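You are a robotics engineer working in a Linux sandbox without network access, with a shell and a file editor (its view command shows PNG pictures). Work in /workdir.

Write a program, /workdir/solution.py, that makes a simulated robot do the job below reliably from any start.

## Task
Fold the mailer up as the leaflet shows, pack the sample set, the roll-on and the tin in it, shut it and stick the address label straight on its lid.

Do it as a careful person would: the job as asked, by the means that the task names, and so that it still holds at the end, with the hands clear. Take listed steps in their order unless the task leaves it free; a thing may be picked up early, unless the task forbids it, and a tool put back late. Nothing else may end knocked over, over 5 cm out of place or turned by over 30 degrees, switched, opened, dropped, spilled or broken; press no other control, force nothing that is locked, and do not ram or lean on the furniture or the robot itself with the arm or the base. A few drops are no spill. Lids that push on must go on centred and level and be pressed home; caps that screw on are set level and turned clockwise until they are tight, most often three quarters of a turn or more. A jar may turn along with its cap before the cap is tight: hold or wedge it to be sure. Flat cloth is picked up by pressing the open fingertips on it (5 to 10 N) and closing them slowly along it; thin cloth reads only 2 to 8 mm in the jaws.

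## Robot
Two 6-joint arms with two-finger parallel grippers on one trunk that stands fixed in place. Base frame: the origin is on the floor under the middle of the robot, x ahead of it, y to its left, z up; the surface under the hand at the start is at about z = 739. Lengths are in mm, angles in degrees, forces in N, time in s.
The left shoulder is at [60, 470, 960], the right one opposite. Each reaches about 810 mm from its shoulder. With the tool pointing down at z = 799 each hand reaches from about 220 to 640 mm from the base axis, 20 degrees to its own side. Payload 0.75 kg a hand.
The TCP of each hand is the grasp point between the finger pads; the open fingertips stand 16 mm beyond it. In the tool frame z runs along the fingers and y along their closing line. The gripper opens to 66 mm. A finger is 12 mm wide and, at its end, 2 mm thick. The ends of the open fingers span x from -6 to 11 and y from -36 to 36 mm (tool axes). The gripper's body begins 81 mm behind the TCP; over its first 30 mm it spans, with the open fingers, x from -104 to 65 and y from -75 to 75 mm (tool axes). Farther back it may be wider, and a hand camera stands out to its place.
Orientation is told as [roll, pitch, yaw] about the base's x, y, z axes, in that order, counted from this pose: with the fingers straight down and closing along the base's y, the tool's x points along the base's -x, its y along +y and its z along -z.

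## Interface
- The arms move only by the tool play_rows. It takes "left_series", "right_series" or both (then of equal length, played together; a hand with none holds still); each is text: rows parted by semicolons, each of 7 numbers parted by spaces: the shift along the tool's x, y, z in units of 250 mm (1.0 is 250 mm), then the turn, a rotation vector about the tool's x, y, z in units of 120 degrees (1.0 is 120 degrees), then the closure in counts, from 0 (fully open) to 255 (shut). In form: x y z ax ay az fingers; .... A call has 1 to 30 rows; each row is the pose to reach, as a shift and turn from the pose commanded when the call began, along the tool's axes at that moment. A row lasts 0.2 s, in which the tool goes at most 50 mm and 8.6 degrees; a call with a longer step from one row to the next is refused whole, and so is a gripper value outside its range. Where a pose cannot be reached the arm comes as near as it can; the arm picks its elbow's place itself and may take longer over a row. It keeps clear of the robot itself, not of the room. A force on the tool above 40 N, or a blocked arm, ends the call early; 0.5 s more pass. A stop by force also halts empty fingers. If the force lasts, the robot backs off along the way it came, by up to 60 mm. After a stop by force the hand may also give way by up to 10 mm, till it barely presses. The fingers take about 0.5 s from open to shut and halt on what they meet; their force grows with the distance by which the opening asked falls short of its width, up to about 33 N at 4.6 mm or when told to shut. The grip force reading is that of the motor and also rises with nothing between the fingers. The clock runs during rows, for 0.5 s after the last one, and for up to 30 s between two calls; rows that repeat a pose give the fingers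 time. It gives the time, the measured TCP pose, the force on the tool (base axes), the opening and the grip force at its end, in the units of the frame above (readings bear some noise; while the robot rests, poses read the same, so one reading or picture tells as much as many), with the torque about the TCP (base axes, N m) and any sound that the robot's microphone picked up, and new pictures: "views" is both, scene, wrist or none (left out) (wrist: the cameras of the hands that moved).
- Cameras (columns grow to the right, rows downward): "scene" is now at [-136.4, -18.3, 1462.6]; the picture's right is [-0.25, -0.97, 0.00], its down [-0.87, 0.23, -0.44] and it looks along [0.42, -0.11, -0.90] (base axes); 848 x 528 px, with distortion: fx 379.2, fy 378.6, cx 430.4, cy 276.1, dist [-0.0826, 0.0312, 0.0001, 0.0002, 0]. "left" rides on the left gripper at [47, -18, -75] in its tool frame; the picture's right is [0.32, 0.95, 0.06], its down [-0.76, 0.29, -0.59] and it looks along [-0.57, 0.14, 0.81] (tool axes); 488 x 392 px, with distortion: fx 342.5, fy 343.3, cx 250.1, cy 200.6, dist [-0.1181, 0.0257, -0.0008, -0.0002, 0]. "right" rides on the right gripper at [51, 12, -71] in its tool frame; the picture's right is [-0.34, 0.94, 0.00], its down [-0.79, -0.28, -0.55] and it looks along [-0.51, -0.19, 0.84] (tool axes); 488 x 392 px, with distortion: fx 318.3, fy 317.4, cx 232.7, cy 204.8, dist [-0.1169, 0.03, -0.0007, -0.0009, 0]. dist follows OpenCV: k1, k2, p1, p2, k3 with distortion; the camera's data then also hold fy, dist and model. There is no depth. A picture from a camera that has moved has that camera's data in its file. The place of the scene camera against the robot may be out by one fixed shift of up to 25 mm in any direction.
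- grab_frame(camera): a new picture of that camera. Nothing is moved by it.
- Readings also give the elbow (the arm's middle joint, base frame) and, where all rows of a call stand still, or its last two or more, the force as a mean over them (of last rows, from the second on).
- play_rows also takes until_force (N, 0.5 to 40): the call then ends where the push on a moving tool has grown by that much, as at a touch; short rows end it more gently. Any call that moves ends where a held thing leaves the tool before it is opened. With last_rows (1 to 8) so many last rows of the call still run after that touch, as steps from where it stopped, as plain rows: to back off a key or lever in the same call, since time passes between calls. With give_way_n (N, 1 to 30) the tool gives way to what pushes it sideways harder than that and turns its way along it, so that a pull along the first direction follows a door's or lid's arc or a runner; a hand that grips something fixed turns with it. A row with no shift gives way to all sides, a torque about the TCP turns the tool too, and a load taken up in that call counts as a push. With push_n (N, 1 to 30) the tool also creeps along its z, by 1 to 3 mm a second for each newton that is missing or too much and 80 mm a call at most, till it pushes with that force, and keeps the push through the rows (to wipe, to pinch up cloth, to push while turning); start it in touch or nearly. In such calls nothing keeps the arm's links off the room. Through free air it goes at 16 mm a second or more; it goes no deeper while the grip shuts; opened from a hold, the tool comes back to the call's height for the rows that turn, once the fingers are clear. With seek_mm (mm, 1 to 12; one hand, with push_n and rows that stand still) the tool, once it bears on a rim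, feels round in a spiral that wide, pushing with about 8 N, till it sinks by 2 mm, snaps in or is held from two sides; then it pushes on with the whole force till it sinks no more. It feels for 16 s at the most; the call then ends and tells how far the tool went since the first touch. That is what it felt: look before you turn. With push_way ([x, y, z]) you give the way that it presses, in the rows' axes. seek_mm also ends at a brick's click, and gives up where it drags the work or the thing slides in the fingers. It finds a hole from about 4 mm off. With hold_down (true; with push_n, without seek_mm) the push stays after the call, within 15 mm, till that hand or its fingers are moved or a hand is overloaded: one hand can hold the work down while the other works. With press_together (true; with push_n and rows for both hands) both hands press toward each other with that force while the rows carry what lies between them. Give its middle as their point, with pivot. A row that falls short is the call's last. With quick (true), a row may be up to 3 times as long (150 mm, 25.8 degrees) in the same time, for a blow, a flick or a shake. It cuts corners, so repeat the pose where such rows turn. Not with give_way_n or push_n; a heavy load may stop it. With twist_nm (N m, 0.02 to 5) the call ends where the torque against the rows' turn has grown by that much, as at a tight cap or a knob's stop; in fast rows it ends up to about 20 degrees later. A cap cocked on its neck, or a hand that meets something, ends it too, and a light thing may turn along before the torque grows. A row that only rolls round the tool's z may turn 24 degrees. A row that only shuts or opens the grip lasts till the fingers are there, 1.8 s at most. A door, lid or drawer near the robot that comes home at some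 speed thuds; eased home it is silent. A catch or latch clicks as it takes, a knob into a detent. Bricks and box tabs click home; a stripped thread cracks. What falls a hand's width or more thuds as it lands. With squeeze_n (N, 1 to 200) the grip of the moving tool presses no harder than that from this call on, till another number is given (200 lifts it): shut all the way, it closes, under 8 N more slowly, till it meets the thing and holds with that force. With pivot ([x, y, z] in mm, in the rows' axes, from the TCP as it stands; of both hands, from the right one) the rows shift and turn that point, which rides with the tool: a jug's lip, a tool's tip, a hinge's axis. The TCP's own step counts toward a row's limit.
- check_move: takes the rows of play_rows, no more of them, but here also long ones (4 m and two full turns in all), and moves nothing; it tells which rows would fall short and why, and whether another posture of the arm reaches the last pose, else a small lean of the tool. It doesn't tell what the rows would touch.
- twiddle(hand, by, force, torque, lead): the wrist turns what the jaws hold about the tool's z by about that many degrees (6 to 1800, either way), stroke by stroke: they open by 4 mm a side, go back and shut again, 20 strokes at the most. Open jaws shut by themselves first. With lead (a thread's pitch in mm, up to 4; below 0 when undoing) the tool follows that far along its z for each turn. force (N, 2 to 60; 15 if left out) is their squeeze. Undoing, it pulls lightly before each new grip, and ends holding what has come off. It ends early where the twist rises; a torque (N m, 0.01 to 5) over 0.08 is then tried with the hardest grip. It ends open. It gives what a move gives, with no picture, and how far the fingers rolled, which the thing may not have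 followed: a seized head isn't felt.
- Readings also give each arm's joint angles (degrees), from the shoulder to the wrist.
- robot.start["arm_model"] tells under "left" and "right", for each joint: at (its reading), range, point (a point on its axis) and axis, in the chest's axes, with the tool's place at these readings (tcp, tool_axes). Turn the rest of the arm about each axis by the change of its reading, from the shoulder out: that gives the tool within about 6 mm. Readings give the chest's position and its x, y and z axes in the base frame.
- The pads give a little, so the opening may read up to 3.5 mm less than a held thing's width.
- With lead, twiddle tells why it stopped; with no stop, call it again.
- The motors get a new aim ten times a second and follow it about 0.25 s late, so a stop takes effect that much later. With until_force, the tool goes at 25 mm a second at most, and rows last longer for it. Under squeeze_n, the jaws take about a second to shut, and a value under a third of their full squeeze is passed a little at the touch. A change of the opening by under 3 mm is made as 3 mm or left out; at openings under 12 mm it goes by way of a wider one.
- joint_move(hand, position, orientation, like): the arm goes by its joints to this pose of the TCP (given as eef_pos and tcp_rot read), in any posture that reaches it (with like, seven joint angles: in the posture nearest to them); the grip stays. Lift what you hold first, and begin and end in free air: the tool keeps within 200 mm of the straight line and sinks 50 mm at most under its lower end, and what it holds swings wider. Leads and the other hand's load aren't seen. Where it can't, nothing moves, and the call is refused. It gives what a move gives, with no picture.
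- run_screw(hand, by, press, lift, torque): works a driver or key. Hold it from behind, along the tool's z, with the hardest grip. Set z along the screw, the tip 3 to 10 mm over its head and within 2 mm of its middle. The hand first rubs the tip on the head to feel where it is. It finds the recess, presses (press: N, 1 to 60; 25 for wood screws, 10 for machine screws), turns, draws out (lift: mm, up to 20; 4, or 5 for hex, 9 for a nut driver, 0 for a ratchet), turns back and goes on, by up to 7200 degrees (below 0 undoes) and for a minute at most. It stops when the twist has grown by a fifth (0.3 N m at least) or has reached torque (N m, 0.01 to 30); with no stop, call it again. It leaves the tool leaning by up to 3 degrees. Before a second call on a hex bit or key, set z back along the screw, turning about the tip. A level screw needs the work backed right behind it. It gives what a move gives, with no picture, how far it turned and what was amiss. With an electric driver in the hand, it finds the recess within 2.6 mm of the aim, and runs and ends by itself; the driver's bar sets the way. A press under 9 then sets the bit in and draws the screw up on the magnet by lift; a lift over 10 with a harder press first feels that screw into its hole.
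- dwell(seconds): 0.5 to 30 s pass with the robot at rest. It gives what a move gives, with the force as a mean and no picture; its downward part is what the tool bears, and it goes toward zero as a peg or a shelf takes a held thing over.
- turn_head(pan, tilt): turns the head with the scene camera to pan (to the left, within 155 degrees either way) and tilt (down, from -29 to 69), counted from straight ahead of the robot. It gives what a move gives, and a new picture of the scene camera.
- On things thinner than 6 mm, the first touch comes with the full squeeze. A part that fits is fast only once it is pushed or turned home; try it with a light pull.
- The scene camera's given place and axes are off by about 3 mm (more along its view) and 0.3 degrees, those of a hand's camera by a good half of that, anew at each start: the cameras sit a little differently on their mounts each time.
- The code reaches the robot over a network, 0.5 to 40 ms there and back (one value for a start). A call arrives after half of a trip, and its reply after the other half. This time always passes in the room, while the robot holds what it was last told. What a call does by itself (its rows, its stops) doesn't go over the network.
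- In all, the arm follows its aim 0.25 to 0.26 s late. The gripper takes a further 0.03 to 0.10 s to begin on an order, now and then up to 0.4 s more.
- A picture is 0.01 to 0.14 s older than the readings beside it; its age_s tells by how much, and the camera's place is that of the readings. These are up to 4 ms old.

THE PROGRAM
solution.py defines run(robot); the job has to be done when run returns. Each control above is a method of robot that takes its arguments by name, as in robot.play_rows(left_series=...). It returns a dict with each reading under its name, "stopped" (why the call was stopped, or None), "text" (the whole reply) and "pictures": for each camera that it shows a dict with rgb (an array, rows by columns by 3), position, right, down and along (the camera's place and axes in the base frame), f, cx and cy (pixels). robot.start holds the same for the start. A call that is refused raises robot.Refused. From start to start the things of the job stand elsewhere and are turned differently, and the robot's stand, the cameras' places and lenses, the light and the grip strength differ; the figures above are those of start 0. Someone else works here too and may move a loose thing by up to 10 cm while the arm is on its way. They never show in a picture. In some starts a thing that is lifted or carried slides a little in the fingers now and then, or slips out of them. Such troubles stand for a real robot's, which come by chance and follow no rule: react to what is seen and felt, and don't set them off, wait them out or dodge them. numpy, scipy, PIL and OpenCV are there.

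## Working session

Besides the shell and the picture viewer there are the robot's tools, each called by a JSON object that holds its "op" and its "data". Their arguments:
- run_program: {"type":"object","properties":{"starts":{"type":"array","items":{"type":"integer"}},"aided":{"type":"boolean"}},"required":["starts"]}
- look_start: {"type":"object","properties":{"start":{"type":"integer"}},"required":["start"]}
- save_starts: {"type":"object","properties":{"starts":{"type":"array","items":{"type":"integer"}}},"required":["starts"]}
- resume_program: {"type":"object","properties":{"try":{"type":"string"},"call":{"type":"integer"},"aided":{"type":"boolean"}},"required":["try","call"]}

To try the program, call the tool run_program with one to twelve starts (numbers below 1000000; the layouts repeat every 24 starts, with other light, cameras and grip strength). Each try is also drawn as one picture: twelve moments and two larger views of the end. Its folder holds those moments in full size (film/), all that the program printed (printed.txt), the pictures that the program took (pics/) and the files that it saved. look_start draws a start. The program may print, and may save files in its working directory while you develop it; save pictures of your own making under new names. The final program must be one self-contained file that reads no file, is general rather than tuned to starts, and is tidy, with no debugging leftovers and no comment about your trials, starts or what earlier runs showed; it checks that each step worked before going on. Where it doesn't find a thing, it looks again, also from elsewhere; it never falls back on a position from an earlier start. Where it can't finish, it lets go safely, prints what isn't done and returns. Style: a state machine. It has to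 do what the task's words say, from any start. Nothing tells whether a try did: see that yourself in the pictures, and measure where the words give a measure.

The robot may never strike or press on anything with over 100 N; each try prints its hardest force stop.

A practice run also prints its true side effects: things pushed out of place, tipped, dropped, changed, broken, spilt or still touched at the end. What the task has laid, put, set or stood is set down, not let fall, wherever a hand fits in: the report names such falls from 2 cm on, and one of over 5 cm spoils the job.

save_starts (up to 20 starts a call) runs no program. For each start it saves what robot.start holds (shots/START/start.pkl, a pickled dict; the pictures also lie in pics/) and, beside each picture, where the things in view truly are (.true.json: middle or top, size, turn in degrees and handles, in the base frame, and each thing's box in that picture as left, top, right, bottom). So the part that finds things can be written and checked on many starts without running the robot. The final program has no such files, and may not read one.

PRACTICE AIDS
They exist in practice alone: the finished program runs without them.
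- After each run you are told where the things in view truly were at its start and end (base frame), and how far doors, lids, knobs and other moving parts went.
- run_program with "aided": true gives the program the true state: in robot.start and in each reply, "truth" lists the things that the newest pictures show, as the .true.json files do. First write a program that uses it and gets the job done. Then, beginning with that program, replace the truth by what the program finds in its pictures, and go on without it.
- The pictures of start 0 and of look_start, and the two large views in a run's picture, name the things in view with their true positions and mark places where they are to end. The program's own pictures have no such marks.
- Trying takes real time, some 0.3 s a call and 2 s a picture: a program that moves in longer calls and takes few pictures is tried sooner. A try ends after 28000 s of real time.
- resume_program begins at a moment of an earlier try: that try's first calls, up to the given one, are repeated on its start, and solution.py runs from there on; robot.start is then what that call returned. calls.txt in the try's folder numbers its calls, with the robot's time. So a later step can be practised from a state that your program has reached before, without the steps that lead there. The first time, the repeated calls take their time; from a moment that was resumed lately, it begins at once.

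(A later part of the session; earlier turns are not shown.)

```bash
        """Slides what these hands press on or grip from one place on the table to another."""
        paths = {}
        for side in sides:
            ways = [self.arms[side].aim.carried(blend(start, goal, t) @ inverse(start)) for t in np.linspace(0, 1, 7)]
            paths[side] = [b.pushing((0, 0, -6) + 2.5 * unit(b.pose[:3, 3] - a.pose[:3, 3])) for a, b in zip(ways, ways[1:])]
        self.rig.move_both(paths, speed=50)


class Folding(Hands):
    """The motions that fold the mailer."""

    def slide_blank(self, goal):
        """Slides the blank over the table with a fingertip of each hand."""
        holds = {}
        for side, s in SIDES.items():
            on_wall, on_ear = apply(self.mailer.place, [(30, s * 150, CARD), (100, s * 125, CARD)])
            point = on_wall if on_wall[0] > 290 else on_ear
            holds[side] = fingertip_at(point, self.reaching(side, point, heading(self.mailer.place[:3, 0])))
            self.prepare(side, holds[side], holds[side].carried(goal @ inverse(self.mailer.place)))
        self.touch_down(holds, 6)
        self.drag(SIDES, self.mailer.place, goal)
        self.eyes.mailer = self.mailer.moved(goal)
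        self.rig.move_both({side: [arm.aim.raised(5), arm.aim.raised(100), self.station(side, arm.aim)] for side, arm in self.arms.items()})
        self.eyes.observe()

    def slide_held(self, side, goal):
        """Slides the mailer with the hand that holds it."""
        arm = self.arms[side]
        held = arm.aim
        self.drag([side], self.mailer.place, goal)
        self.rig.move(side, Way(arm.pose, held.opening, held.push))
        self.eyes.mailer = self.mailer.moved(goal)
        self.eyes.observe()

    def flap_finger(self, name, along, spin, rake=0.0):
        """Gives the ways of the outer open finger at a flap's free edge: by fold, distance beyond the edge and lean."""
        panel = PANELS[name]
        finger = int(np.sign(attitude(spin)[:, 1] @ panel.outward))

        def way(fold, beyond, lean=12, opening=FULL_OPENING):
            point = apply(panel.swing(fold), (*panel.point(along, panel.length + beyond), 0))
            return self.tip(point, attitude(spin, lean, heading(panel.outward)) @ turn("y", -rake), opening, finger)

        return way

    def crank(self, flaps, along, far, force):
        """Lifts flat flaps, one for each hand, off the table by friction on their free edges and lets them spring back."""
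        fingers = {side: self.flap_finger(name, along, 0) for side, name in flaps.items()}

        def inward(finger, fold):
            return unit(finger(fold, 0).pose[:3, 3] - finger(fold, 1).pose[:3, 3])

        def each(path, speed):
            self.rig.move_both({side: path(finger, self.arms[side]) for side, finger in fingers.items()}, speed)

        def down(finger, arm):
            return [*map(finger(0, 7).raised, (60, 10, 3)), finger(0, 7).raised(1).pushing((0, 0, -4))]

        def up_to_edge(finger, arm):
            table = 1 + arm.lag[2]
            against = finger(0, -4).raised(table)
            return [finger(0, 7).raised(table), against, against, against.pushing(3 * inward(finger, 0))]

        def arc(finger, arm):
            shift = arm.pose[:3, 3] - finger(0, 0).pose[:3, 3]
            return [finger(fold, 0).shifted(shift).pushing(force * inward(finger, fold)) for fold in (0, 0, *steps(0, far, 9))]

        for side, finger in fingers.items():
            self.approach(side, lambda: [[finger(0, 7).raised(110), finger(0, 7)]])
        each(down, 160)
        each(up_to_edge, 15)
        each(arc, 100)
        each(lambda finger, arm: [finger(far, 12), finger(25, 14)], 100)
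        for side, name in flaps.items():
            self.leave(side, self.arms[side].aim.raised(80), looking_at=[name])

    def lift_wall(self, side, end, far):
        """Slips a finger under a cranked ear, pinches the ear and lifts the front or back wall by it."""
        wall, ear, s = f"{end} wall", f"{side} {end} ear", SIDES[side]
        e, spin = (1, 0) if end == "back" else (-1, 180)
        finger = self.flap_finger(ear, e * 102, spin, 8)

        def grip(fold, bend, lifting):
            mailer = self.mailer.folded({wall: fold, ear: bend})
            force = lifting * spring_force(wall, fold, 0, 90) * mailer.frame(wall)[:3, 2]
            return pinching(mailer, ear, (e * 106, s * 122), spin, 0, -18 * e * s).pushing(force)

        def plan():
            under = [finger(fold, beyond, 40) for fold, beyond in ((8, 14), (5, 6), (5, -7), (17, -14), (32, -22), (48, -28))]
            return ([under[0].raised(90), *under], [grip(fold, 51 - fold / 3, True) for fold in steps(0, far, 6)],
                    [grip(fold, 30, False) for fold in steps(far - 6, far / 2, 10)])

        under, lift, lower = self.approach(side, plan)
        self.rig.move(side, *under[:2])
        self.rig.move(side, *under[1:], lift[0].opened(8), lift[0], speed=50)
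        self.rig.move(side, *lift, speed=80)
        self.rig.wait(SETTING_TIME)
        self.rig.move(side, *lower, lower[-1].opened(20), speed=80)
        self.leave(side, lower[-1].opened(20).withdrawn(70), looking_at=[wall, ear])

    def fold_front_wall(self, far):
        name = "front wall"
        finger = self.flap_finger(name, 25, 90, 20)

        def over(fold, rest):
            beyond, lean = (np.interp(fold, (rest - 6, rest + 25, rest + 60, 160), values) for values in ((-1, -6, -12, -12), (13, 15, 20, 35)))
            force = spring_force(name, fold, 0, 71 + beyond) * self.mailer.folded({name: max(fold, 60)}).frame(name)[:3, 2]
            return finger(fold, beyond, lean, np.interp(fold, (60, 110), (66, 30))).pushing(force)

        def plan():
            rest = self.mailer.folds[name]
            start = finger(rest - 8, 8, 13)
            return [start.raised(110), start], [over(fold, rest) for fold in steps(rest - 8, far, 6)]

        down, ways = self.approach("right", plan)
        self.rig.move("right", *down)
        self.rig.move("right", *ways, speed=80)
        self.rig.wait(SETTING_TIME)
        back = [finger(fold, -12, 25, 30) for fold in steps(far, 75, 10)]
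        self.leave("right", *back, back[-1].raised(70), looking_at=[name, "right front ear", "left front ear"])

    def hold_back_wall(self, upright=92):
        """Raises the back wall with a finger of the left hand behind it, and shuts the jaws on it."""
        def behind(fold, depth, gap=0.0):
            frame = self.mailer.folded({"back wall": fold}).frame("back wall")
            axes = turn("x", np.interp(fold, (28, 70), (25, 0))) @ turn("z", np.interp(fold, (28, 90), (-11, -23))) @ attitude(0, 90, 90)
            way = fingertip_at((116, 95 - depth, -gap), axes, np.interp(fold, (45, 85), (50, 14)), 1).carried(frame)
            return way.pushing(spring_force("back wall", fold, self.mailer.folds["back wall"], 57) * frame[:3, 2])

        def plan():
            rest = self.mailer.folds["back wall"]
            start = behind(rest, 12, 6)
            return [start.withdrawn(90), start], [behind(fold, np.interp(fold, (rest, upright), (12, 18))) for fold in steps(rest, upright, 6)]

        near, lift = self.approach("left", plan)
        shut = Way(lift[-1].pose @ pose((0, (lift[-1].opening - CARD) / 2, 0)), 0, lift[-1].push)
        self.rig.move("left", *near)
        self.rig.move("left", *lift, shut, shut, speed=80)
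        self.rig.move("left", Way(self.arms["left"].pose).pushing((0, 0, -6)))
        self.arms["left"].hold = Hold.GRIP
        self.eyes.expect({"back wall": 90, "left back ear": 0})

    def roll_back_ear(self, side, far):
        """One finger folds a back ear in while the other comes to back the wall that it hangs on."""
        s, name = SIDES[side], side + " back ear"

        def way(fold, gap=0.0):
            mailer, radius = self.mailer.folded({name: fold}), np.interp(fold, (60, 120), (40, 32))
            spin, lean, toward = (np.interp(fold, (0, 90), values) for values in ((-66, -84), (54, 63), (62, 84)))
            force = spring_force(name, fold, self.mailer.folds[name], radius) * mailer.frame(name)[:3, 2] * (gap == 0)
            wall = mailer.frame("back wall")
            force -= min(0, force @ wall[:3, 2]) * wall[:3, 2]
            leading = on_face(mailer, name, PANELS[name].point(104, radius), attitude(s * spin, lean, s * toward), gap)
            return astride(leading.pushing(force), wall, np.interp(fold, (30, 80, 110, 135), (0, 9, 9, 0)) + gap)

        def plan():
            rest = self.mailer.folds[name]
            return [way(rest, 10).withdrawn(60), way(rest, 10)], [way(fold) for fold in steps(rest, far, 7)]

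        near, over = self.approach(side, plan, name)
        self.rig.move(side, *near)
        self.rig.move(side, *over, speed=80)
        self.rig.wait(SETTING_TIME)
        self.leave(side, way(120, 4), way(100, 4), way(90, 10), way(90, 10).withdrawn(80), looking_at=[name])

    def twist(self, side, name, point, spin, skew, far):
        """Takes a flap by its faces, turns it well over, and lets go where it will come to rest."""
        def grip(fold, opening=0.0):
            rest, wall = self.mailer.folds[name], self.mailer.folds["front wall"]
            mailer = self.mailer.folded({name: fold, "front wall": np.interp(fold, (rest, rest + 30), (wall, min(wall, 88)))})
            return pinching(mailer, name, point, spin, opening, skew)

        def plan():
            rest = self.mailer.folds[name]
            return [grip(rest, 32).withdrawn(75), grip(rest, 32)], [grip(fold) for fold in steps(rest, far, 6.5)]

        near, over = self.approach(side, plan, name)
        self.rig.move(side, *near, over[0], *over)
        self.rig.wait(SETTING_TIME)
        back = min(far - 35, 90)
        free = grip(back - 6, 28)
        self.leave(side, *map(grip, steps(far, back, 6.5)), free, free.withdrawn(80), looking_at=[name])

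    def twist_front_ear(self, side, far):
        self.twist(side, side + " front ear", (-107, SIDES[side] * 133), 0, SIDES[side] * 104, far)

    def twist_wing(self, side, far):
        self.twist(side, side + " lid wing", (203, SIDES[side] * 131), 0, SIDES[side] * -48, far)

    def twist_tuck(self, far):
        self.twist("right", "tuck flap", (284, -66), 90, -70, far)

    def side_finger(self, side, finger, v, z, lean, opening):
        """A fingertip (the inner one +1, the outer one -1) at a side wall, the jaws closing across the wall."""
        s = SIDES[side]
        rake = np.interp(v, (100, 200), (-12, 6))
        return self.tip((-35, s * v, z), attitude(180, lean, s * 90) @ turn("y", rake), opening, s * finger)

    def raise_side(self, side):
        """Slips a finger under a side wall and bends it up, so that it stays clear of the table."""
        def plan():
            path = [self.side_finger(side, -1, *key, FULL_OPENING) for key in
                    ((255, 3, 25), (240, 3, 25), (232, 25, 30), (212, 52, 35), (180, 80, 35), (140, 98, 35), (105, 100, 35))]
            return [path[0].raised(100), path[0].raised(8)], path

        down, path = self.approach(side, plan)
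        self.rig.move(side, *down)
        self.rig.move(side, *path, speed=90)
        self.rig.move(side, path[-2], path[-3], path[-3].withdrawn(15), path[-3].withdrawn(30).raised(50))
        self.eyes.observe(side, side + " outer wall", side + " inner wall")

    def roll_side(self, side, steep=69):
        """Rolls a raised side wall up over the ears and down inside them; ends with the jaws shut on its top."""
        def riding(lean, force):
            depth = np.interp(lean, (0, steep), (20, 9))
            way = self.side_finger(side, 1, 90.5 - depth * sin(lean), 74 - depth * cos(lean), lean, (9.3 + depth * sin(lean)) / cos(lean))
            return way.pushing(self.mailer.place[:3, :3] @ (0, -SIDES[side] * 0.12 * force * sin(lean), -force))

        up = [self.side_finger(side, 1, *key) for key in
              ((222, 34, 42, 0), (180, 36, 42, 0), (163, 62, 50, 15), (135, 83, 60, 35), (100, 92, 68, 55), (83, 90, steep, 58))]
        over = [riding(steep, 0), *[riding(lean, np.interp(lean, (0, 50), (8, 18))) for lean in steps(steep, 0, 9)]]
        self.rig.move(side, up[0].raised(110), up[0])
        self.rig.move(side, *up, *over, over[-1].opened(0), speed=70)
        self.eyes.expect({f"{side} {name}": 90 for name in ("outer wall", "wall top", "inner wall", "front ear", "back ear")})
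        self.eyes.observe()

    def latch_side(self, side):
        """Squeezes the inner wall's foot out to its slots and presses the wall down till the tabs click in."""
        arm, clicks = self.arms[side], self.rig.clicks

        def clamp(z, opening):
            return self.side_finger(side, -1, 99.8, z, 0, opening)

        self.rig.move(side, clamp(60, 16), clamp(40, 26), clamp(12, 38), speed=50)
        self.rig.move(side, clamp(13, 20), clamp(15, 9), clamp(16, 9).opened(0), speed=15)
        self.rig.move(side, clamp(14, 13), clamp(35, 13), speed=40)
        for _ in range(3):
            self.rig.move(side, clamp(35, 13), clamp(35, 9).opened(0), squeeze_n=16)
            for force in (20, 28):
                self.rig.move(side, Way(arm.pose).pushing((0, 0, -force)), speed=40)
            if self.rig.clicks >= clicks + 2:
                self.rig.wait(SETTING_TIME)
                break
            self.rig.move(side, Way(arm.pose), Way(arm.pose, 13), squeeze_n=FULL_SQUEEZE)
        self.release(side)

    def hold_floor(self, side):
        self.hold_down(side, (-18, SIDES[side] * 50, CARD), attitude(180), 18)

    def hold_wall_top(self, side):
        s = SIDES[side]
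        self.hold_down(side, (-30, s * 89.5, 78), attitude(-s * 90, 35, s * 90), 16, 30)

    def shut_lid(self):
        """With one finger on the tuck flap and one behind the lid, leads the flap in behind the front wall; then presses the lid."""
        def axes(lid):
            return turn("y", np.interp(lid, (0, 55), (0, -20))) @ attitude(90, 40, -90)

        def fork(lid, tuck, gap=0.0):
            mailer = self.mailer.folded({"lid": lid, "tuck flap": tuck})
            leading = on_face(mailer, "tuck flap", (284, -35), axes(lid), gap)
            return astride(leading, mailer.frame("lid"), np.interp(tuck, (70, 100), (8, 1)) + gap)

        def pressing(lid):
            way = on_face(self.mailer.folded({"lid": lid}), "lid", (208, -35), axes(lid))
            return Way(way.pose @ pose((0, FULL_OPENING / 2, 0)), FULL_OPENING)

        def plan():
            folds = self.mailer.folds
            level = 180 - folds["back wall"]
            keys = np.array([(folds["lid"], folds["tuck flap"]), (20, 85), (40, 106), (level - 38, 112), (level - 24, 108)])
            above = fork(*keys[0], 10)
            return ([above.withdrawn(60).shifted((0, -80, 0)), above.withdrawn(50), above],
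                    [fork(*(a + (b - a) * t)) for a, b in zip(keys, keys[1:]) for t in (0.25, 0.5, 0.75, 1)],
                    [pressing(lid) for lid in steps(level - 22, level + 1, 5)])

        near, lead, press = self.approach("right", plan)
        self.rig.move("right", *near)
        self.rig.move("right", *lead, speed=60)
        self.rig.move("right", *press, press[-1].pushing((0, 0, -4)), speed=60)
        self.rig.wait(SETTING_TIME)
        self.eyes.expect(dict.fromkeys(("lid", "tuck flap", "left lid wing", "right lid wing"), 90))
        self.leave("right", press[-1].raised(70), looking_at=["lid"])
EOF
cat > src/70_carrying.py <<'EOF'
# ---------------------------------------------------------------- the goods and the label

TABLE = Grid((190, -400), (720, 520), 4)
GOODS_SQUEEZE = 12
PACKING_RAKES = (15, 21, 9)
PARKING_RAKES = (20, 10, 30, 0, -15)
LABEL_SPOT = (2, -17)


def room_around(polygons):
    """How far (mm) each cell of the table is from the nearest of these outlines."""
    return np.minimum(cv2.distanceTransform(1 - TABLE.cover(polygons), cv2.DIST_L2, 5) * TABLE.step, 99)


def room_for(solid, yaw, room):
    """The least room under the solid, for each cell of the table on which it might be set."""
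    footprint = Grid((-64, -64), (65, 65), TABLE.step).cover([replace(solid, place=spot(0, 0, yaw)).corners()])
    return cv2.erode(np.float32(room), footprint)


def swept(outlines, *places):
    """The outlines at many stages of a slide through these places."""
    return [apply(blend(a, b, t), np.insert(outline, 2, 0, 1))
            for a, b in zip(places, places[1:]) for t in np.linspace(0, 1, 12) for outline in outlines]


class Carrying(Hands):
    """The left hand's work with the goods."""

    def plan_parking(self, needed, wanted):
        """The moves that get all goods out of the room that is needed now and, if they can, out of that wanted later."""
        goods, points = self.eyes.goods, TABLE.points()
        reach = np.linalg.norm(TABLE.xy - self.arms["left"].shoulder, axis=-1)
        bounds = np.minimum(12 - apply(inverse(self.eyes.table_edge), points)[..., 1], -15 - apply(inverse(self.eyes.leaflet), points)[..., 1])
        needed, wanted, plans = room_around(needed), room_around(wanted), []
        in_the_way = [name for name, solid in goods.items() if needed[TABLE.cover([solid.corners()]) > 0].min(initial=99) < 7]
        for order in itertools.permutations(in_the_way):
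            solids, total = dict(goods), 0
            for name in order:
                others = room_around(solid.corners() for other, solid in solids.items() if other != name)
                room, spots = np.minimum.reduce([needed, others - 4, bounds]), []
                for yaw in (90, 110, 130):
                    cost = (np.maximum(reach - 540, 0) ** 2 / 30 + 0.2 * np.abs(points[..., 0] - 550) + 0.2 * yaw
                            + np.interp(room_for(goods[name], yaw, room), (0, 14, 30), (3000, 20, 0), left=9000)
                            + np.interp(room_for(goods[name], yaw, wanted), (8, 14), (500, 0)))
                    spots.append((cost.min(), *TABLE.xy.reshape(-1, 2)[cost.argmin()], yaw))
                total += min(spots)[0]
                solids[name] = replace(goods[name], place=spot(*min(spots)[1:]))
            plans.append((total, [(name, solids[name].place) for name in order]))
        return min(plans, key=lambda plan: plan[0])[1]

    def clearance(self, way, *but):
        """How far (mm) the hand stays from the things round it."""
        gaps = []
        for name, (frame, low, high) in self.eyes.obstacles().items():
            points = apply(inverse(frame) @ way.pose, hand_points(way.opening))
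            gaps.append(99 if name in but else np.linalg.norm(points - np.clip(points, low, high), axis=1).min())
        return min(gaps)

    def grasp(self, solid, rake):
        axes = attitude() @ turn("y", rake)
        return fingertip_at((0, 0, 3 + 6 * abs(sin(rake))), axes, min(solid.size[1] + 16, FULL_OPENING)).carried(solid.place)

    def viewpoint(self, way):
        """Back from a way and tipped, so that the hand's camera sees all that will lie between the fingers."""
        return Way(way.pose @ pose((0, 0, -160), turn("y", 12)) @ pose((0, 0, 75)), FULL_OPENING)

    def choose_grasp(self, name, solid, rakes, onward):
        """The solid turned the way round, and the rake, with which it can be taken and carried along the onward ways."""
        options = []
        for yaw, (rank, rake) in itertools.product(range(0, 360, 20 if solid.round else 180), enumerate(rakes)):
            turned = replace(solid, place=solid.place @ spot(0, 0, yaw))
            way = self.grasp(turned, rake)
            clearance = min(self.clearance(way, name), self.clearance(self.viewpoint(way), name))
            if clearance > 2:
                options.append((rank + abs(wrap(heading(turned.place[:3, 0]) - 110)) / 30 - min(clearance, 12), turned, rake))
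        for _, turned, rake in sorted(options, key=lambda option: option[0])[:12]:
            way = self.grasp(turned, rake)
            if self.arms["left"].can_follow([self.station("left", way), self.viewpoint(way), way, *onward(turned, rake)]):
                return turned, rake
        return None, None

    def come_over(self, way, *then):
        """Takes the hand from its station to a way, round the mailer's upright lid."""
        self.prepare("left", self.round_lid(way), way, *then)
        self.rig.move("left", self.round_lid(way), way)

    def round_lid(self, way):
        x, y, z = way.pose[:3, 3]
        return way.shifted((0, max(0, self.mailer.place[1, 3] + 270 - y), max(0, 130 - z)))

    def look_closely(self, name):
        """Finds one of the goods with the left hand's camera, or else with the scene camera. Tells if it lay as expected."""
        expected = self.eyes.goods[name]
        middle = expected.place[:2, 3]
        found = self.eyes.search(expected, self.eyes.picture("left"), Grid(middle - 24, middle + 25, 2))
        if not found:
            self.leave("left", self.round_lid(self.arms["left"].aim))
        self.eyes.goods[name] = found or self.eyes.seek(name, expected, GOODS_AREA)
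        return found

    def draw_nearer(self, name, rakes, onward):
        """Slides one of the goods with the fingertips to where it can be grasped."""
        solid, arm = self.eyes.goods[name], self.arms["left"]
        start = solid.place[:3, 3]
        low = [corners for corners in self.mailer.corners() if corners[:, 2].min() < 20]
        room = room_around(low + [other.corners() for key, other in self.eyes.goods.items() if key != name])
        toward = heading(arm.shoulder - start[:2])
        for distance, swerve in itertools.product(range(30, 181, 25), (0, -25, 25, -50, 50, -90, 90, -135, 135, 180)):
            goal = spot(distance * cos(toward + swerve), distance * sin(toward + swerve)) @ solid.place
            short = replace(solid, place=blend(solid.place, goal, 1 - 12 / distance))
            if (room[TABLE.cover(swept([solid.outline], solid.place, goal)[4:]) > 0].min(initial=99) > 2
                    and apply(inverse(self.eyes.table_edge), goal[:3, 3])[1] < -35 and self.choose_grasp(name, short, rakes, onward)[0]):
                way = fingertip_at(start + (0, 0, solid.height + 2), self.reaching("left", start, toward + 180))
                self.come_over(way.raised(110), way, way.carried(goal @ inverse(solid.place)))
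                self.touch_down({"left": way}, 6)
                self.drag(["left"], solid.place, goal)
                self.leave("left", arm.aim.raised(5), arm.aim.raised(60), self.round_lid(arm.aim.raised(60)))
                self.eyes.goods[name] = self.eyes.seek(name, solid, GOODS_AREA)
                return
        raise Trouble(f"the {name} lies where it cannot be grasped")

    def carry(self, name, rakes, onward):
        """Picks one of the goods up and carries it along the onward ways, the last of which sets it down."""
        arm = self.arms["left"]
        if not self.choose_grasp(name, self.eyes.goods[name], rakes, onward)[0]:
            self.draw_nearer(name, rakes, onward)
        solid, rake = self.choose_grasp(name, self.eyes.goods[name], rakes, onward)
        check(solid, f"the {name} is still out of grasp")
        self.come_over(self.viewpoint(self.grasp(solid, rake)), self.grasp(solid, rake), *onward(solid, rake))
        seen = self.look_closely(name)
        check(seen, f"the {name} has been moved")
        yaw = heading(solid.place[:3, 0])
        solid = replace(seen, place=spot(*seen.place[:2, 3], yaw + (not seen.round) * wrap(heading(seen.place[:3, 0]) - yaw, 180)))
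        way, path = self.grasp(solid, rake), [way.opened(0) for way in onward(solid, rake)]
        self.rig.move("left", way.raised(30))
        self.rig.move("left", way.raised(8), way, speed=60)
        check(arm.lag[2] < 6, f"the fingers do not pass the {name}")
        self.rig.move("left", way.opened(0), squeeze_n=GOODS_SQUEEZE)
        check(abs(arm.opening - solid.size[1]) < 7, f"the {name} is not between the fingers")
        width = arm.opening
        self.rig.move("left", *path[:-2], speed=120)
        self.rig.move("left", *path[-2:], speed=50)
        held = arm.opening > width - 6
        self.rig.move("left", path[-1].opened(width + 9), squeeze_n=FULL_SQUEEZE)
        check(held, f"the {name} has slipped out of the fingers")

    def park(self, name, place):
        def onward(solid, rake):
            there = self.grasp(replace(solid, place=place), rake)
            return [self.grasp(solid, rake).raised(35), there.raised(35), there.raised(8), there.raised(-1)]

        self.carry(name, PARKING_RAKES, onward)
        self.eyes.goods[name] = replace(self.eyes.goods[name], place=place)
        way = self.arms["left"].aim
        self.rig.move("left", way.raised(30), self.viewpoint(way))
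        if self.look_closely(name):
            self.leave("left", self.round_lid(self.viewpoint(way)))

    def pack(self, name, lane):
        """Lays one of the goods in the mailer: in the middle (0), or pushed to the left (+1) or right (-1) of it."""
        def onward(solid, rake):
            lifted = self.grasp(solid, rake).raised(35)
            there = self.grasp(replace(solid, place=self.mailer.place @ spot(0, 26 * lane, 180)), rake).raised(CARD)
            beside = there.raised(100).shifted(self.mailer.place[:3, :3] @ (-15, 260 - 26 * lane, 0))
            return [lifted, self.round_lid(lifted), beside, there.raised(100).shifted((-8, 0, 0)), there.raised(85), there.raised(8), there.raised(-1)]

        self.carry(name, PACKING_RAKES, onward)
        solid, way = self.eyes.goods.pop(name), self.arms["left"].aim
        if lane:
            def pushing(v, height):
                return way.shifted(self.mailer.place[:3, :3] @ (0, lane * (v - 26), height)).opened(0)

            behind = 16 - solid.size[1] / 2
            self.rig.move("left", way.raised(25), pushing(behind, 25), pushing(behind, 25), pushing(behind, 3), speed=80)
            self.rig.move("left", pushing(23, 3), pushing(12, 5), speed=40)
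        over = Way(way.pose, 30).shifted(self.mailer.place[:3, :3] @ (-5, -26 * lane, 130))
        self.rig.move("left", self.arms["left"].aim.raised(25), over)
        self.eyes.observe("left")
        self.leave("left", over.shifted((-10, 150, 20)))


class Labelling(Hands):
    """Takes the label off its feeder and sticks it on the lid."""

    def laying(self, u, z, opening=0.0):
        return self.tip((LABEL_SPOT[0] + u, LABEL_SPOT[1], z), attitude(-90, 62, 180), opening)

    def dabbing(self, u, v=0):
        return self.tip((LABEL_SPOT[0] + u, LABEL_SPOT[1] + v, 73), attitude(-90, 30, 90))

    def peel(self):
        def at_label(x, z, opening=0.0):
            return fingertip_at((x, 0, self.eyes.label.height + z), attitude(-90, 65, 180), opening).carried(self.eyes.label.place)

        self.prepare("right", at_label(-55, 60, 24), at_label(-55, 3), at_label(-29, 0))
        self.rig.move("right", at_label(-55, 60, 24))
        self.eyes.picture("right")
        self.rig.move("right", at_label(-55, 4, 24), at_label(-29, 3, 24), speed=80)
        self.eyes.picture("right")
        self.rig.move("right", *(at_label(-29, 4, opening) for opening in (12, 6, 0, 0)))
        self.arms["right"].hold = Hold.LABEL
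        self.rig.move("right", at_label(-39, 6), at_label(-49, 20), speed=30)
        self.rig.move("right", at_label(-55, 70), speed=50)
        self.eyes.picture("right")

    def stick(self):
        arm = self.arms["right"]
        down = [self.laying(u, z) for u, z in ((-20, 150), (-20, 115), (-23, 98), (-26, 88), (-28, 79))]
        self.prepare("left", self.dabbing(25).withdrawn(90), self.dabbing(25))
        self.rig.move("left", self.dabbing(25).withdrawn(90))
        if arm.room(arm.q, [arm.aim, *down]) < 2:
            self.rig.swing("right", [self.station("right", down[0]), *down])
        self.rig.move("right", *down[:2])
        self.eyes.observe("right")
        self.eyes.picture("left")
        self.rig.move("right", *down[2:], speed=30)
        self.dab(25)
        self.rig.move("right", self.laying(-28, 80, 6), self.laying(-28, 82, 14), self.laying(-28, 82, 14))
        arm.hold = None
        self.rig.move("right", self.laying(-45, 82, 14), speed=20)
        self.leave("right", self.laying(-45, 150, 14))
        for u in (0, -27):
            self.rig.move("left", self.arms["left"].aim.raised(12))
            self.dab(u)
        self.leave("left", self.dabbing(-27).raised(12), self.dabbing(0).withdrawn(110), looking_at=["lid"])

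    def dab(self, u):
        way = self.dabbing(u)
        self.rig.move("left", way.raised(11), way.raised(3), way, way.pushing((0, 0, -5)), speed=80)
EOF
cat > src/80_job.py <<'EOF'
# ---------------------------------------------------------------- the job

State = Enum("State", "MEASURE SURVEY LAY_OUT START_SIDE_WALLS START_BACK_WALL MOVE_UP START_FRONT_WALL FOLD_FRONT_WALL "
                      "FOLD_RIGHT_EARS ROLL_RIGHT_SIDE FOLD_LEFT_EARS ROLL_LEFT_SIDE PACK FOLD_LID_FLAPS SHUT "
                      "PEEL_LABEL STICK_LABEL DONE GIVE_UP")
TRIES = 4
LEFT_SIDE_PLACE = spot(385, -10)
PACKING_PLACE = spot(372, -6)
LANES = {"sample set": 1, "tin": -1, "roll-on": 0}


class Job:
    """The state machine. Each state's method does what is still missing of its step, checks it and names the next state."""

    def __init__(self, rig, eyes):
        self.rig, self.eyes = rig, eyes
        self.folding, self.carrying, self.labelling = (work(rig, eyes) for work in (Folding, Carrying, Labelling))
        self.state = State.MEASURE
        self.failures = Counter()

    def run(self):
        while self.state not in (State.DONE, State.GIVE_UP):
            self.step()

    def step(self):
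        try:
            self.state = getattr(self, self.state.name.lower())()
        except Trouble as trouble:
            print(f"{self.state.name}: {trouble}")
            self.failures[self.state] += 1
            if self.failures[self.state] >= TRIES:
                self.state = State.GIVE_UP
            self.recover()

    def recover(self):
        for side, arm in self.rig.arms.items():
            if not arm.hold or self.state == State.GIVE_UP:
                try:
                    self.folding.release(side)
                except Trouble as trouble:
                    print(f"letting go: {trouble}")

    def fold(self, name):
        return self.eyes.mailer.folds[name]

    def check_fold(self, name, least, most=180):
        check(least <= self.fold(name) <= most, f"the {name} stands at {self.fold(name):.0f} degrees")

    def lies_at(self, place, distance=14, angle=5):
        return np.all(np.less(gap(self.eyes.mailer.place, place), (distance, angle)))

    def places(self):
        """Where the mailer is to lie while it is flat, while its walls are raised, and while its right side is rolled."""
        feeder = replace(LABEL, size=vec(142, 120), place=self.eyes.label.place @ spot(31, 0)).edges()[0]
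        edge = self.eyes.table_edge[1, 3]
        flat = spot(min(305, -apply(inverse(self.eyes.leaflet), (322, -65, 0))[1]), min(-65, max(edge - 340, feeder[:, 1].max() + 160)))
        beside_feeder = (feeder[:, 1] + np.interp(feeder[:, 0], (385, 420), (375, 295))).max()
        return flat, spot(395, min(40, edge - 175)), spot(398, max(40, beside_feeder))

    def measure(self):
        for side, s in SIDES.items():
            self.rig.swing(side, [Way(pose((340, s * 330, 240), attitude()), FULL_OPENING)])
        self.eyes.find_blank()
        self.eyes.calibrate_arms()
        return State.SURVEY

    def survey(self):
        self.eyes.survey_table()
        return State.LAY_OUT

    def lay_out(self):
        """Parks the goods, one at a time, and slides the blank square in front of the robot."""
        flat, *later = self.places()
        blank = [panel.outline for panel in PANELS.values()]
        low_parts = [rectangle(225, 330) - (17, 0), rectangle(120, 500)]
        wanted = swept(blank + [rectangle(70, 400) + (95, 0)], flat, flat) + swept(low_parts, flat, *later)
        square = self.lies_at(flat)
        moves = self.carrying.plan_parking(wanted if square else swept(blank, self.eyes.mailer.place, flat), wanted)
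        if moves:
            self.carrying.park(*moves[0])
        elif square:
            return State.START_SIDE_WALLS
        else:
            self.folding.slide_blank(flat)
            check(self.lies_at(flat), "the blank has not followed the fingers")
        return State.LAY_OUT

    def start_side_walls(self):
        self.folding.crank({side: side + " inner wall" for side in SIDES}, 0, 64, 8)
        for side in SIDES:
            self.check_fold(side + " inner wall", 7)
        return State.START_BACK_WALL

    def start_wall(self, side, end):
        ear, e, s = f"{side} {end} ear", 1 if end == "back" else -1, SIDES[side]
        if self.fold(ear) < 9:
            self.folding.hold_down(OTHER[side], (e * 48, -s * 20, CARD), attitude(-s * 90), 26)
            self.folding.crank({side: ear}, e * 76, 50, 10)
            self.check_fold(ear, 9)
        self.folding.hold_down(OTHER[side], (0, -s * 20, CARD), attitude(-s * 90), 20)
        self.folding.lift_wall(side, end, 72)
        self.check_fold(end + " wall", 26)

    def start_back_wall(self):
        self.start_wall("left", "back")
        return State.MOVE_UP

    def move_up(self):
        self.folding.slide_blank(self.places()[1])
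        check(self.lies_at(self.places()[1]), "the blank has not followed the fingers")
        return State.START_FRONT_WALL

    def start_front_wall(self):
        self.start_wall("right", "front")
        return State.FOLD_FRONT_WALL

    def fold_front_wall(self):
        self.folding.hold_down("left", (-5, 162, CARD), attitude(90, 18, 90), 20, FULL_OPENING)
        self.folding.fold_front_wall(152)
        self.check_fold("front wall", 78, 102)
        return State.FOLD_RIGHT_EARS

    def hold_back_wall(self):
        if self.rig.arms["left"].hold != Hold.GRIP:
            self.folding.hold_down("right", (-22, -55, CARD), attitude(-90), 20)
            self.folding.hold_back_wall()
            self.folding.release("right")
            self.folding.slide_held("left", self.places()[2])

    def fold_ears(self, side):
        for end, motion in (("back", self.folding.roll_back_ear), ("front", self.folding.twist_front_ear)):
            if self.fold(f"{side} {end} ear") < 68:
                motion(side, 155)
                self.check_fold(f"{side} {end} ear", 68)

    def roll_side(self, side):
        clicks = self.rig.clicks
        self.folding.raise_side(side)
        self.folding.roll_side(side)
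        self.folding.latch_side(side)
        self.eyes.observe()
        check(self.rig.clicks >= clicks + 2, "the tabs have not clicked in")

    def fold_right_ears(self):
        self.hold_back_wall()
        self.fold_ears("right")
        return State.ROLL_RIGHT_SIDE

    def roll_right_side(self):
        self.roll_side("right")
        return State.FOLD_LEFT_EARS

    def fold_left_ears(self):
        if self.rig.arms["left"].hold:
            self.folding.slide_held("left", LEFT_SIDE_PLACE)
        if not self.rig.arms["right"].hold:
            self.folding.hold_floor("right")
        self.fold_ears("left")
        return State.ROLL_LEFT_SIDE

    def roll_left_side(self):
        self.roll_side("left")
        self.folding.slide_held("right", PACKING_PLACE)
        self.folding.release("right")
        return State.PACK

    def pack(self):
        self.eyes.observe()
        for name, lane in LANES.items():
            if name in self.eyes.goods:
                self.carrying.pack(name, lane)
        return State.FOLD_LID_FLAPS

    def fold_lid_flaps(self):
        for side, far in (("left", 136), ("right", 144)):
            if self.fold(side + " lid wing") < 68:
                self.folding.hold_wall_top(OTHER[side])
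                self.folding.twist_wing(side, far)
                self.check_fold(side + " lid wing", 68)
        self.folding.twist_tuck(100)
        self.check_fold("tuck flap", 40)
        return State.SHUT

    def shut(self):
        self.folding.shut_lid()
        self.folding.release("left")
        self.eyes.observe()
        self.check_fold("lid", 84)
        return State.PEEL_LABEL

    def peel_label(self):
        self.labelling.peel()
        return State.STICK_LABEL

    def stick_label(self):
        self.labelling.stick()
        return State.DONE


def run(robot):
    rig = Rig(robot)
    Job(rig, Eyes(rig)).run()
EOF
python3 - <<'EOF'
from ed import *
sub('10_core.py','import math\nimport re\n','import itertools\nimport math\nimport re\nfrom collections import Counter\n','from enum import IntEnum','from enum import Enum, IntEnum',
 'ROUGH_TABLE_HEIGHT = 739.0\n','ROUGH_TABLE_HEIGHT = 739.0\nDECK_CORNER = (190, 600, 840)\n')
sub('30_motion.py','@dataclass\nclass Way:','''def check(condition, complaint):
    if not condition:
        raise Trouble(complaint)


Hold = Enum("Hold", "PRESS GRIP LABEL")
# Low and high corners of the gripper's rail, motor, two cameras and wrist, in the tool's axes.
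HAND_BOXES = (((-22, -75, -97), (17, 75, -73)), ((-36, -50, -97), (0, 50, -85)), ((-117, -23, -135), (10, 23, -95)),
              ((38, -28, -95), (68, 28, -70)), ((-30, -30, -220), (30, 30, -135)))
HAND_BODY = np.concatenate([list(itertools.product(*map(steps, low, high, [14] * 3))) for low, high in HAND_BOXES])


def hand_points(opening):
    """Points all over the hand, in the tool's axes."""
    return np.concatenate([HAND_BODY, [(x * (6 + 0.35 * back), y * (opening / 2 + 2 + 0.35 * back), FINGERTIP - back)
                                       for x in (-1, 0, 1) for y in (-1, 1) for back in range(0, 70, 11)]])


@dataclass
class Way:''',
 '        self.offsets = np.zeros(6)\n','        self.offsets = np.zeros(6)\n        self.shoulder = self.joints.points[0, :2]\n        self.hold = None\n',
 '''    def posture_for(self, ways):
        """The joint angles at the first of these ways from which all of them are followed with the most room."""
        postures = []
        for wrist in ((0, 50, 0), (0, 50, 120), (0, 50, -120), (0, -40, 0), (0, -40, 120), (0, -40, -120)):
            q = self.angles_for(ways[0].pose, vec(45, 35, 85, *wrist))[0]
            room = self.room(q, ways)
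            if room > 1:
                postures.append((room - np.abs(q - self.q).max() / 40, q))
        if not postures:
            raise Trouble(f"the {self.side} arm has no posture for {ways[-1].pose[:3, 3].round()}")
        return max(postures, key=lambda posture: posture[0])[1]
''','''    def postures(self, ways):
        """Joint angles at the first of these ways from which all of them can be followed, each with its room."""
        for wrist in ((0, 50, 0), (0, 50, 120), (0, 50, -120), (0, -40, 0), (0, -40, 120), (0, -40, -120)):
            q = self.angles_for(ways[0].pose, vec(45, 35, 85, *wrist))[0]
            room = self.room(q, ways)
            if room > 1:
                yield q, room

    def can_follow(self, ways):
        return any(room > 2.5 for _, room in self.postures(ways))

    def posture_for(self, ways):
        postures = list(self.postures(ways))
        check(postures, f"the {self.side} arm has no posture for {ways[-1].pose[:3, 3].round()}")
        return max(postures, key=lambda posture: posture[1] - np.abs(posture[0] - self.q).max() / 40)[0]
''')
sub('40_finding.py','def solid_candidates(solid, picture, grid, allowed, count=4):','def solid_candidates(solid, picture, grid, count):',
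 '    rows, columns = allowed.shape\n','    rows, columns = grid.xy.shape[:2]\n','scores.max(0) * allowed, []','scores.max(0), []')
put('40_finding.py','''def track_mailer(mailer, pictures, loose):
    """The mailer as the pictures (the last of them the scene's) now show it."""
    for name in loose:
        mailer = sweep_fold(mailer, pictures, name)
    return fit_mailer(mailer, pictures, loose).shape
''')
EOF
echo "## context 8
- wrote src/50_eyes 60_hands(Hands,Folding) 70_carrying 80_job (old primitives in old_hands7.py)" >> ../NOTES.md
```

```text
(no output)
```

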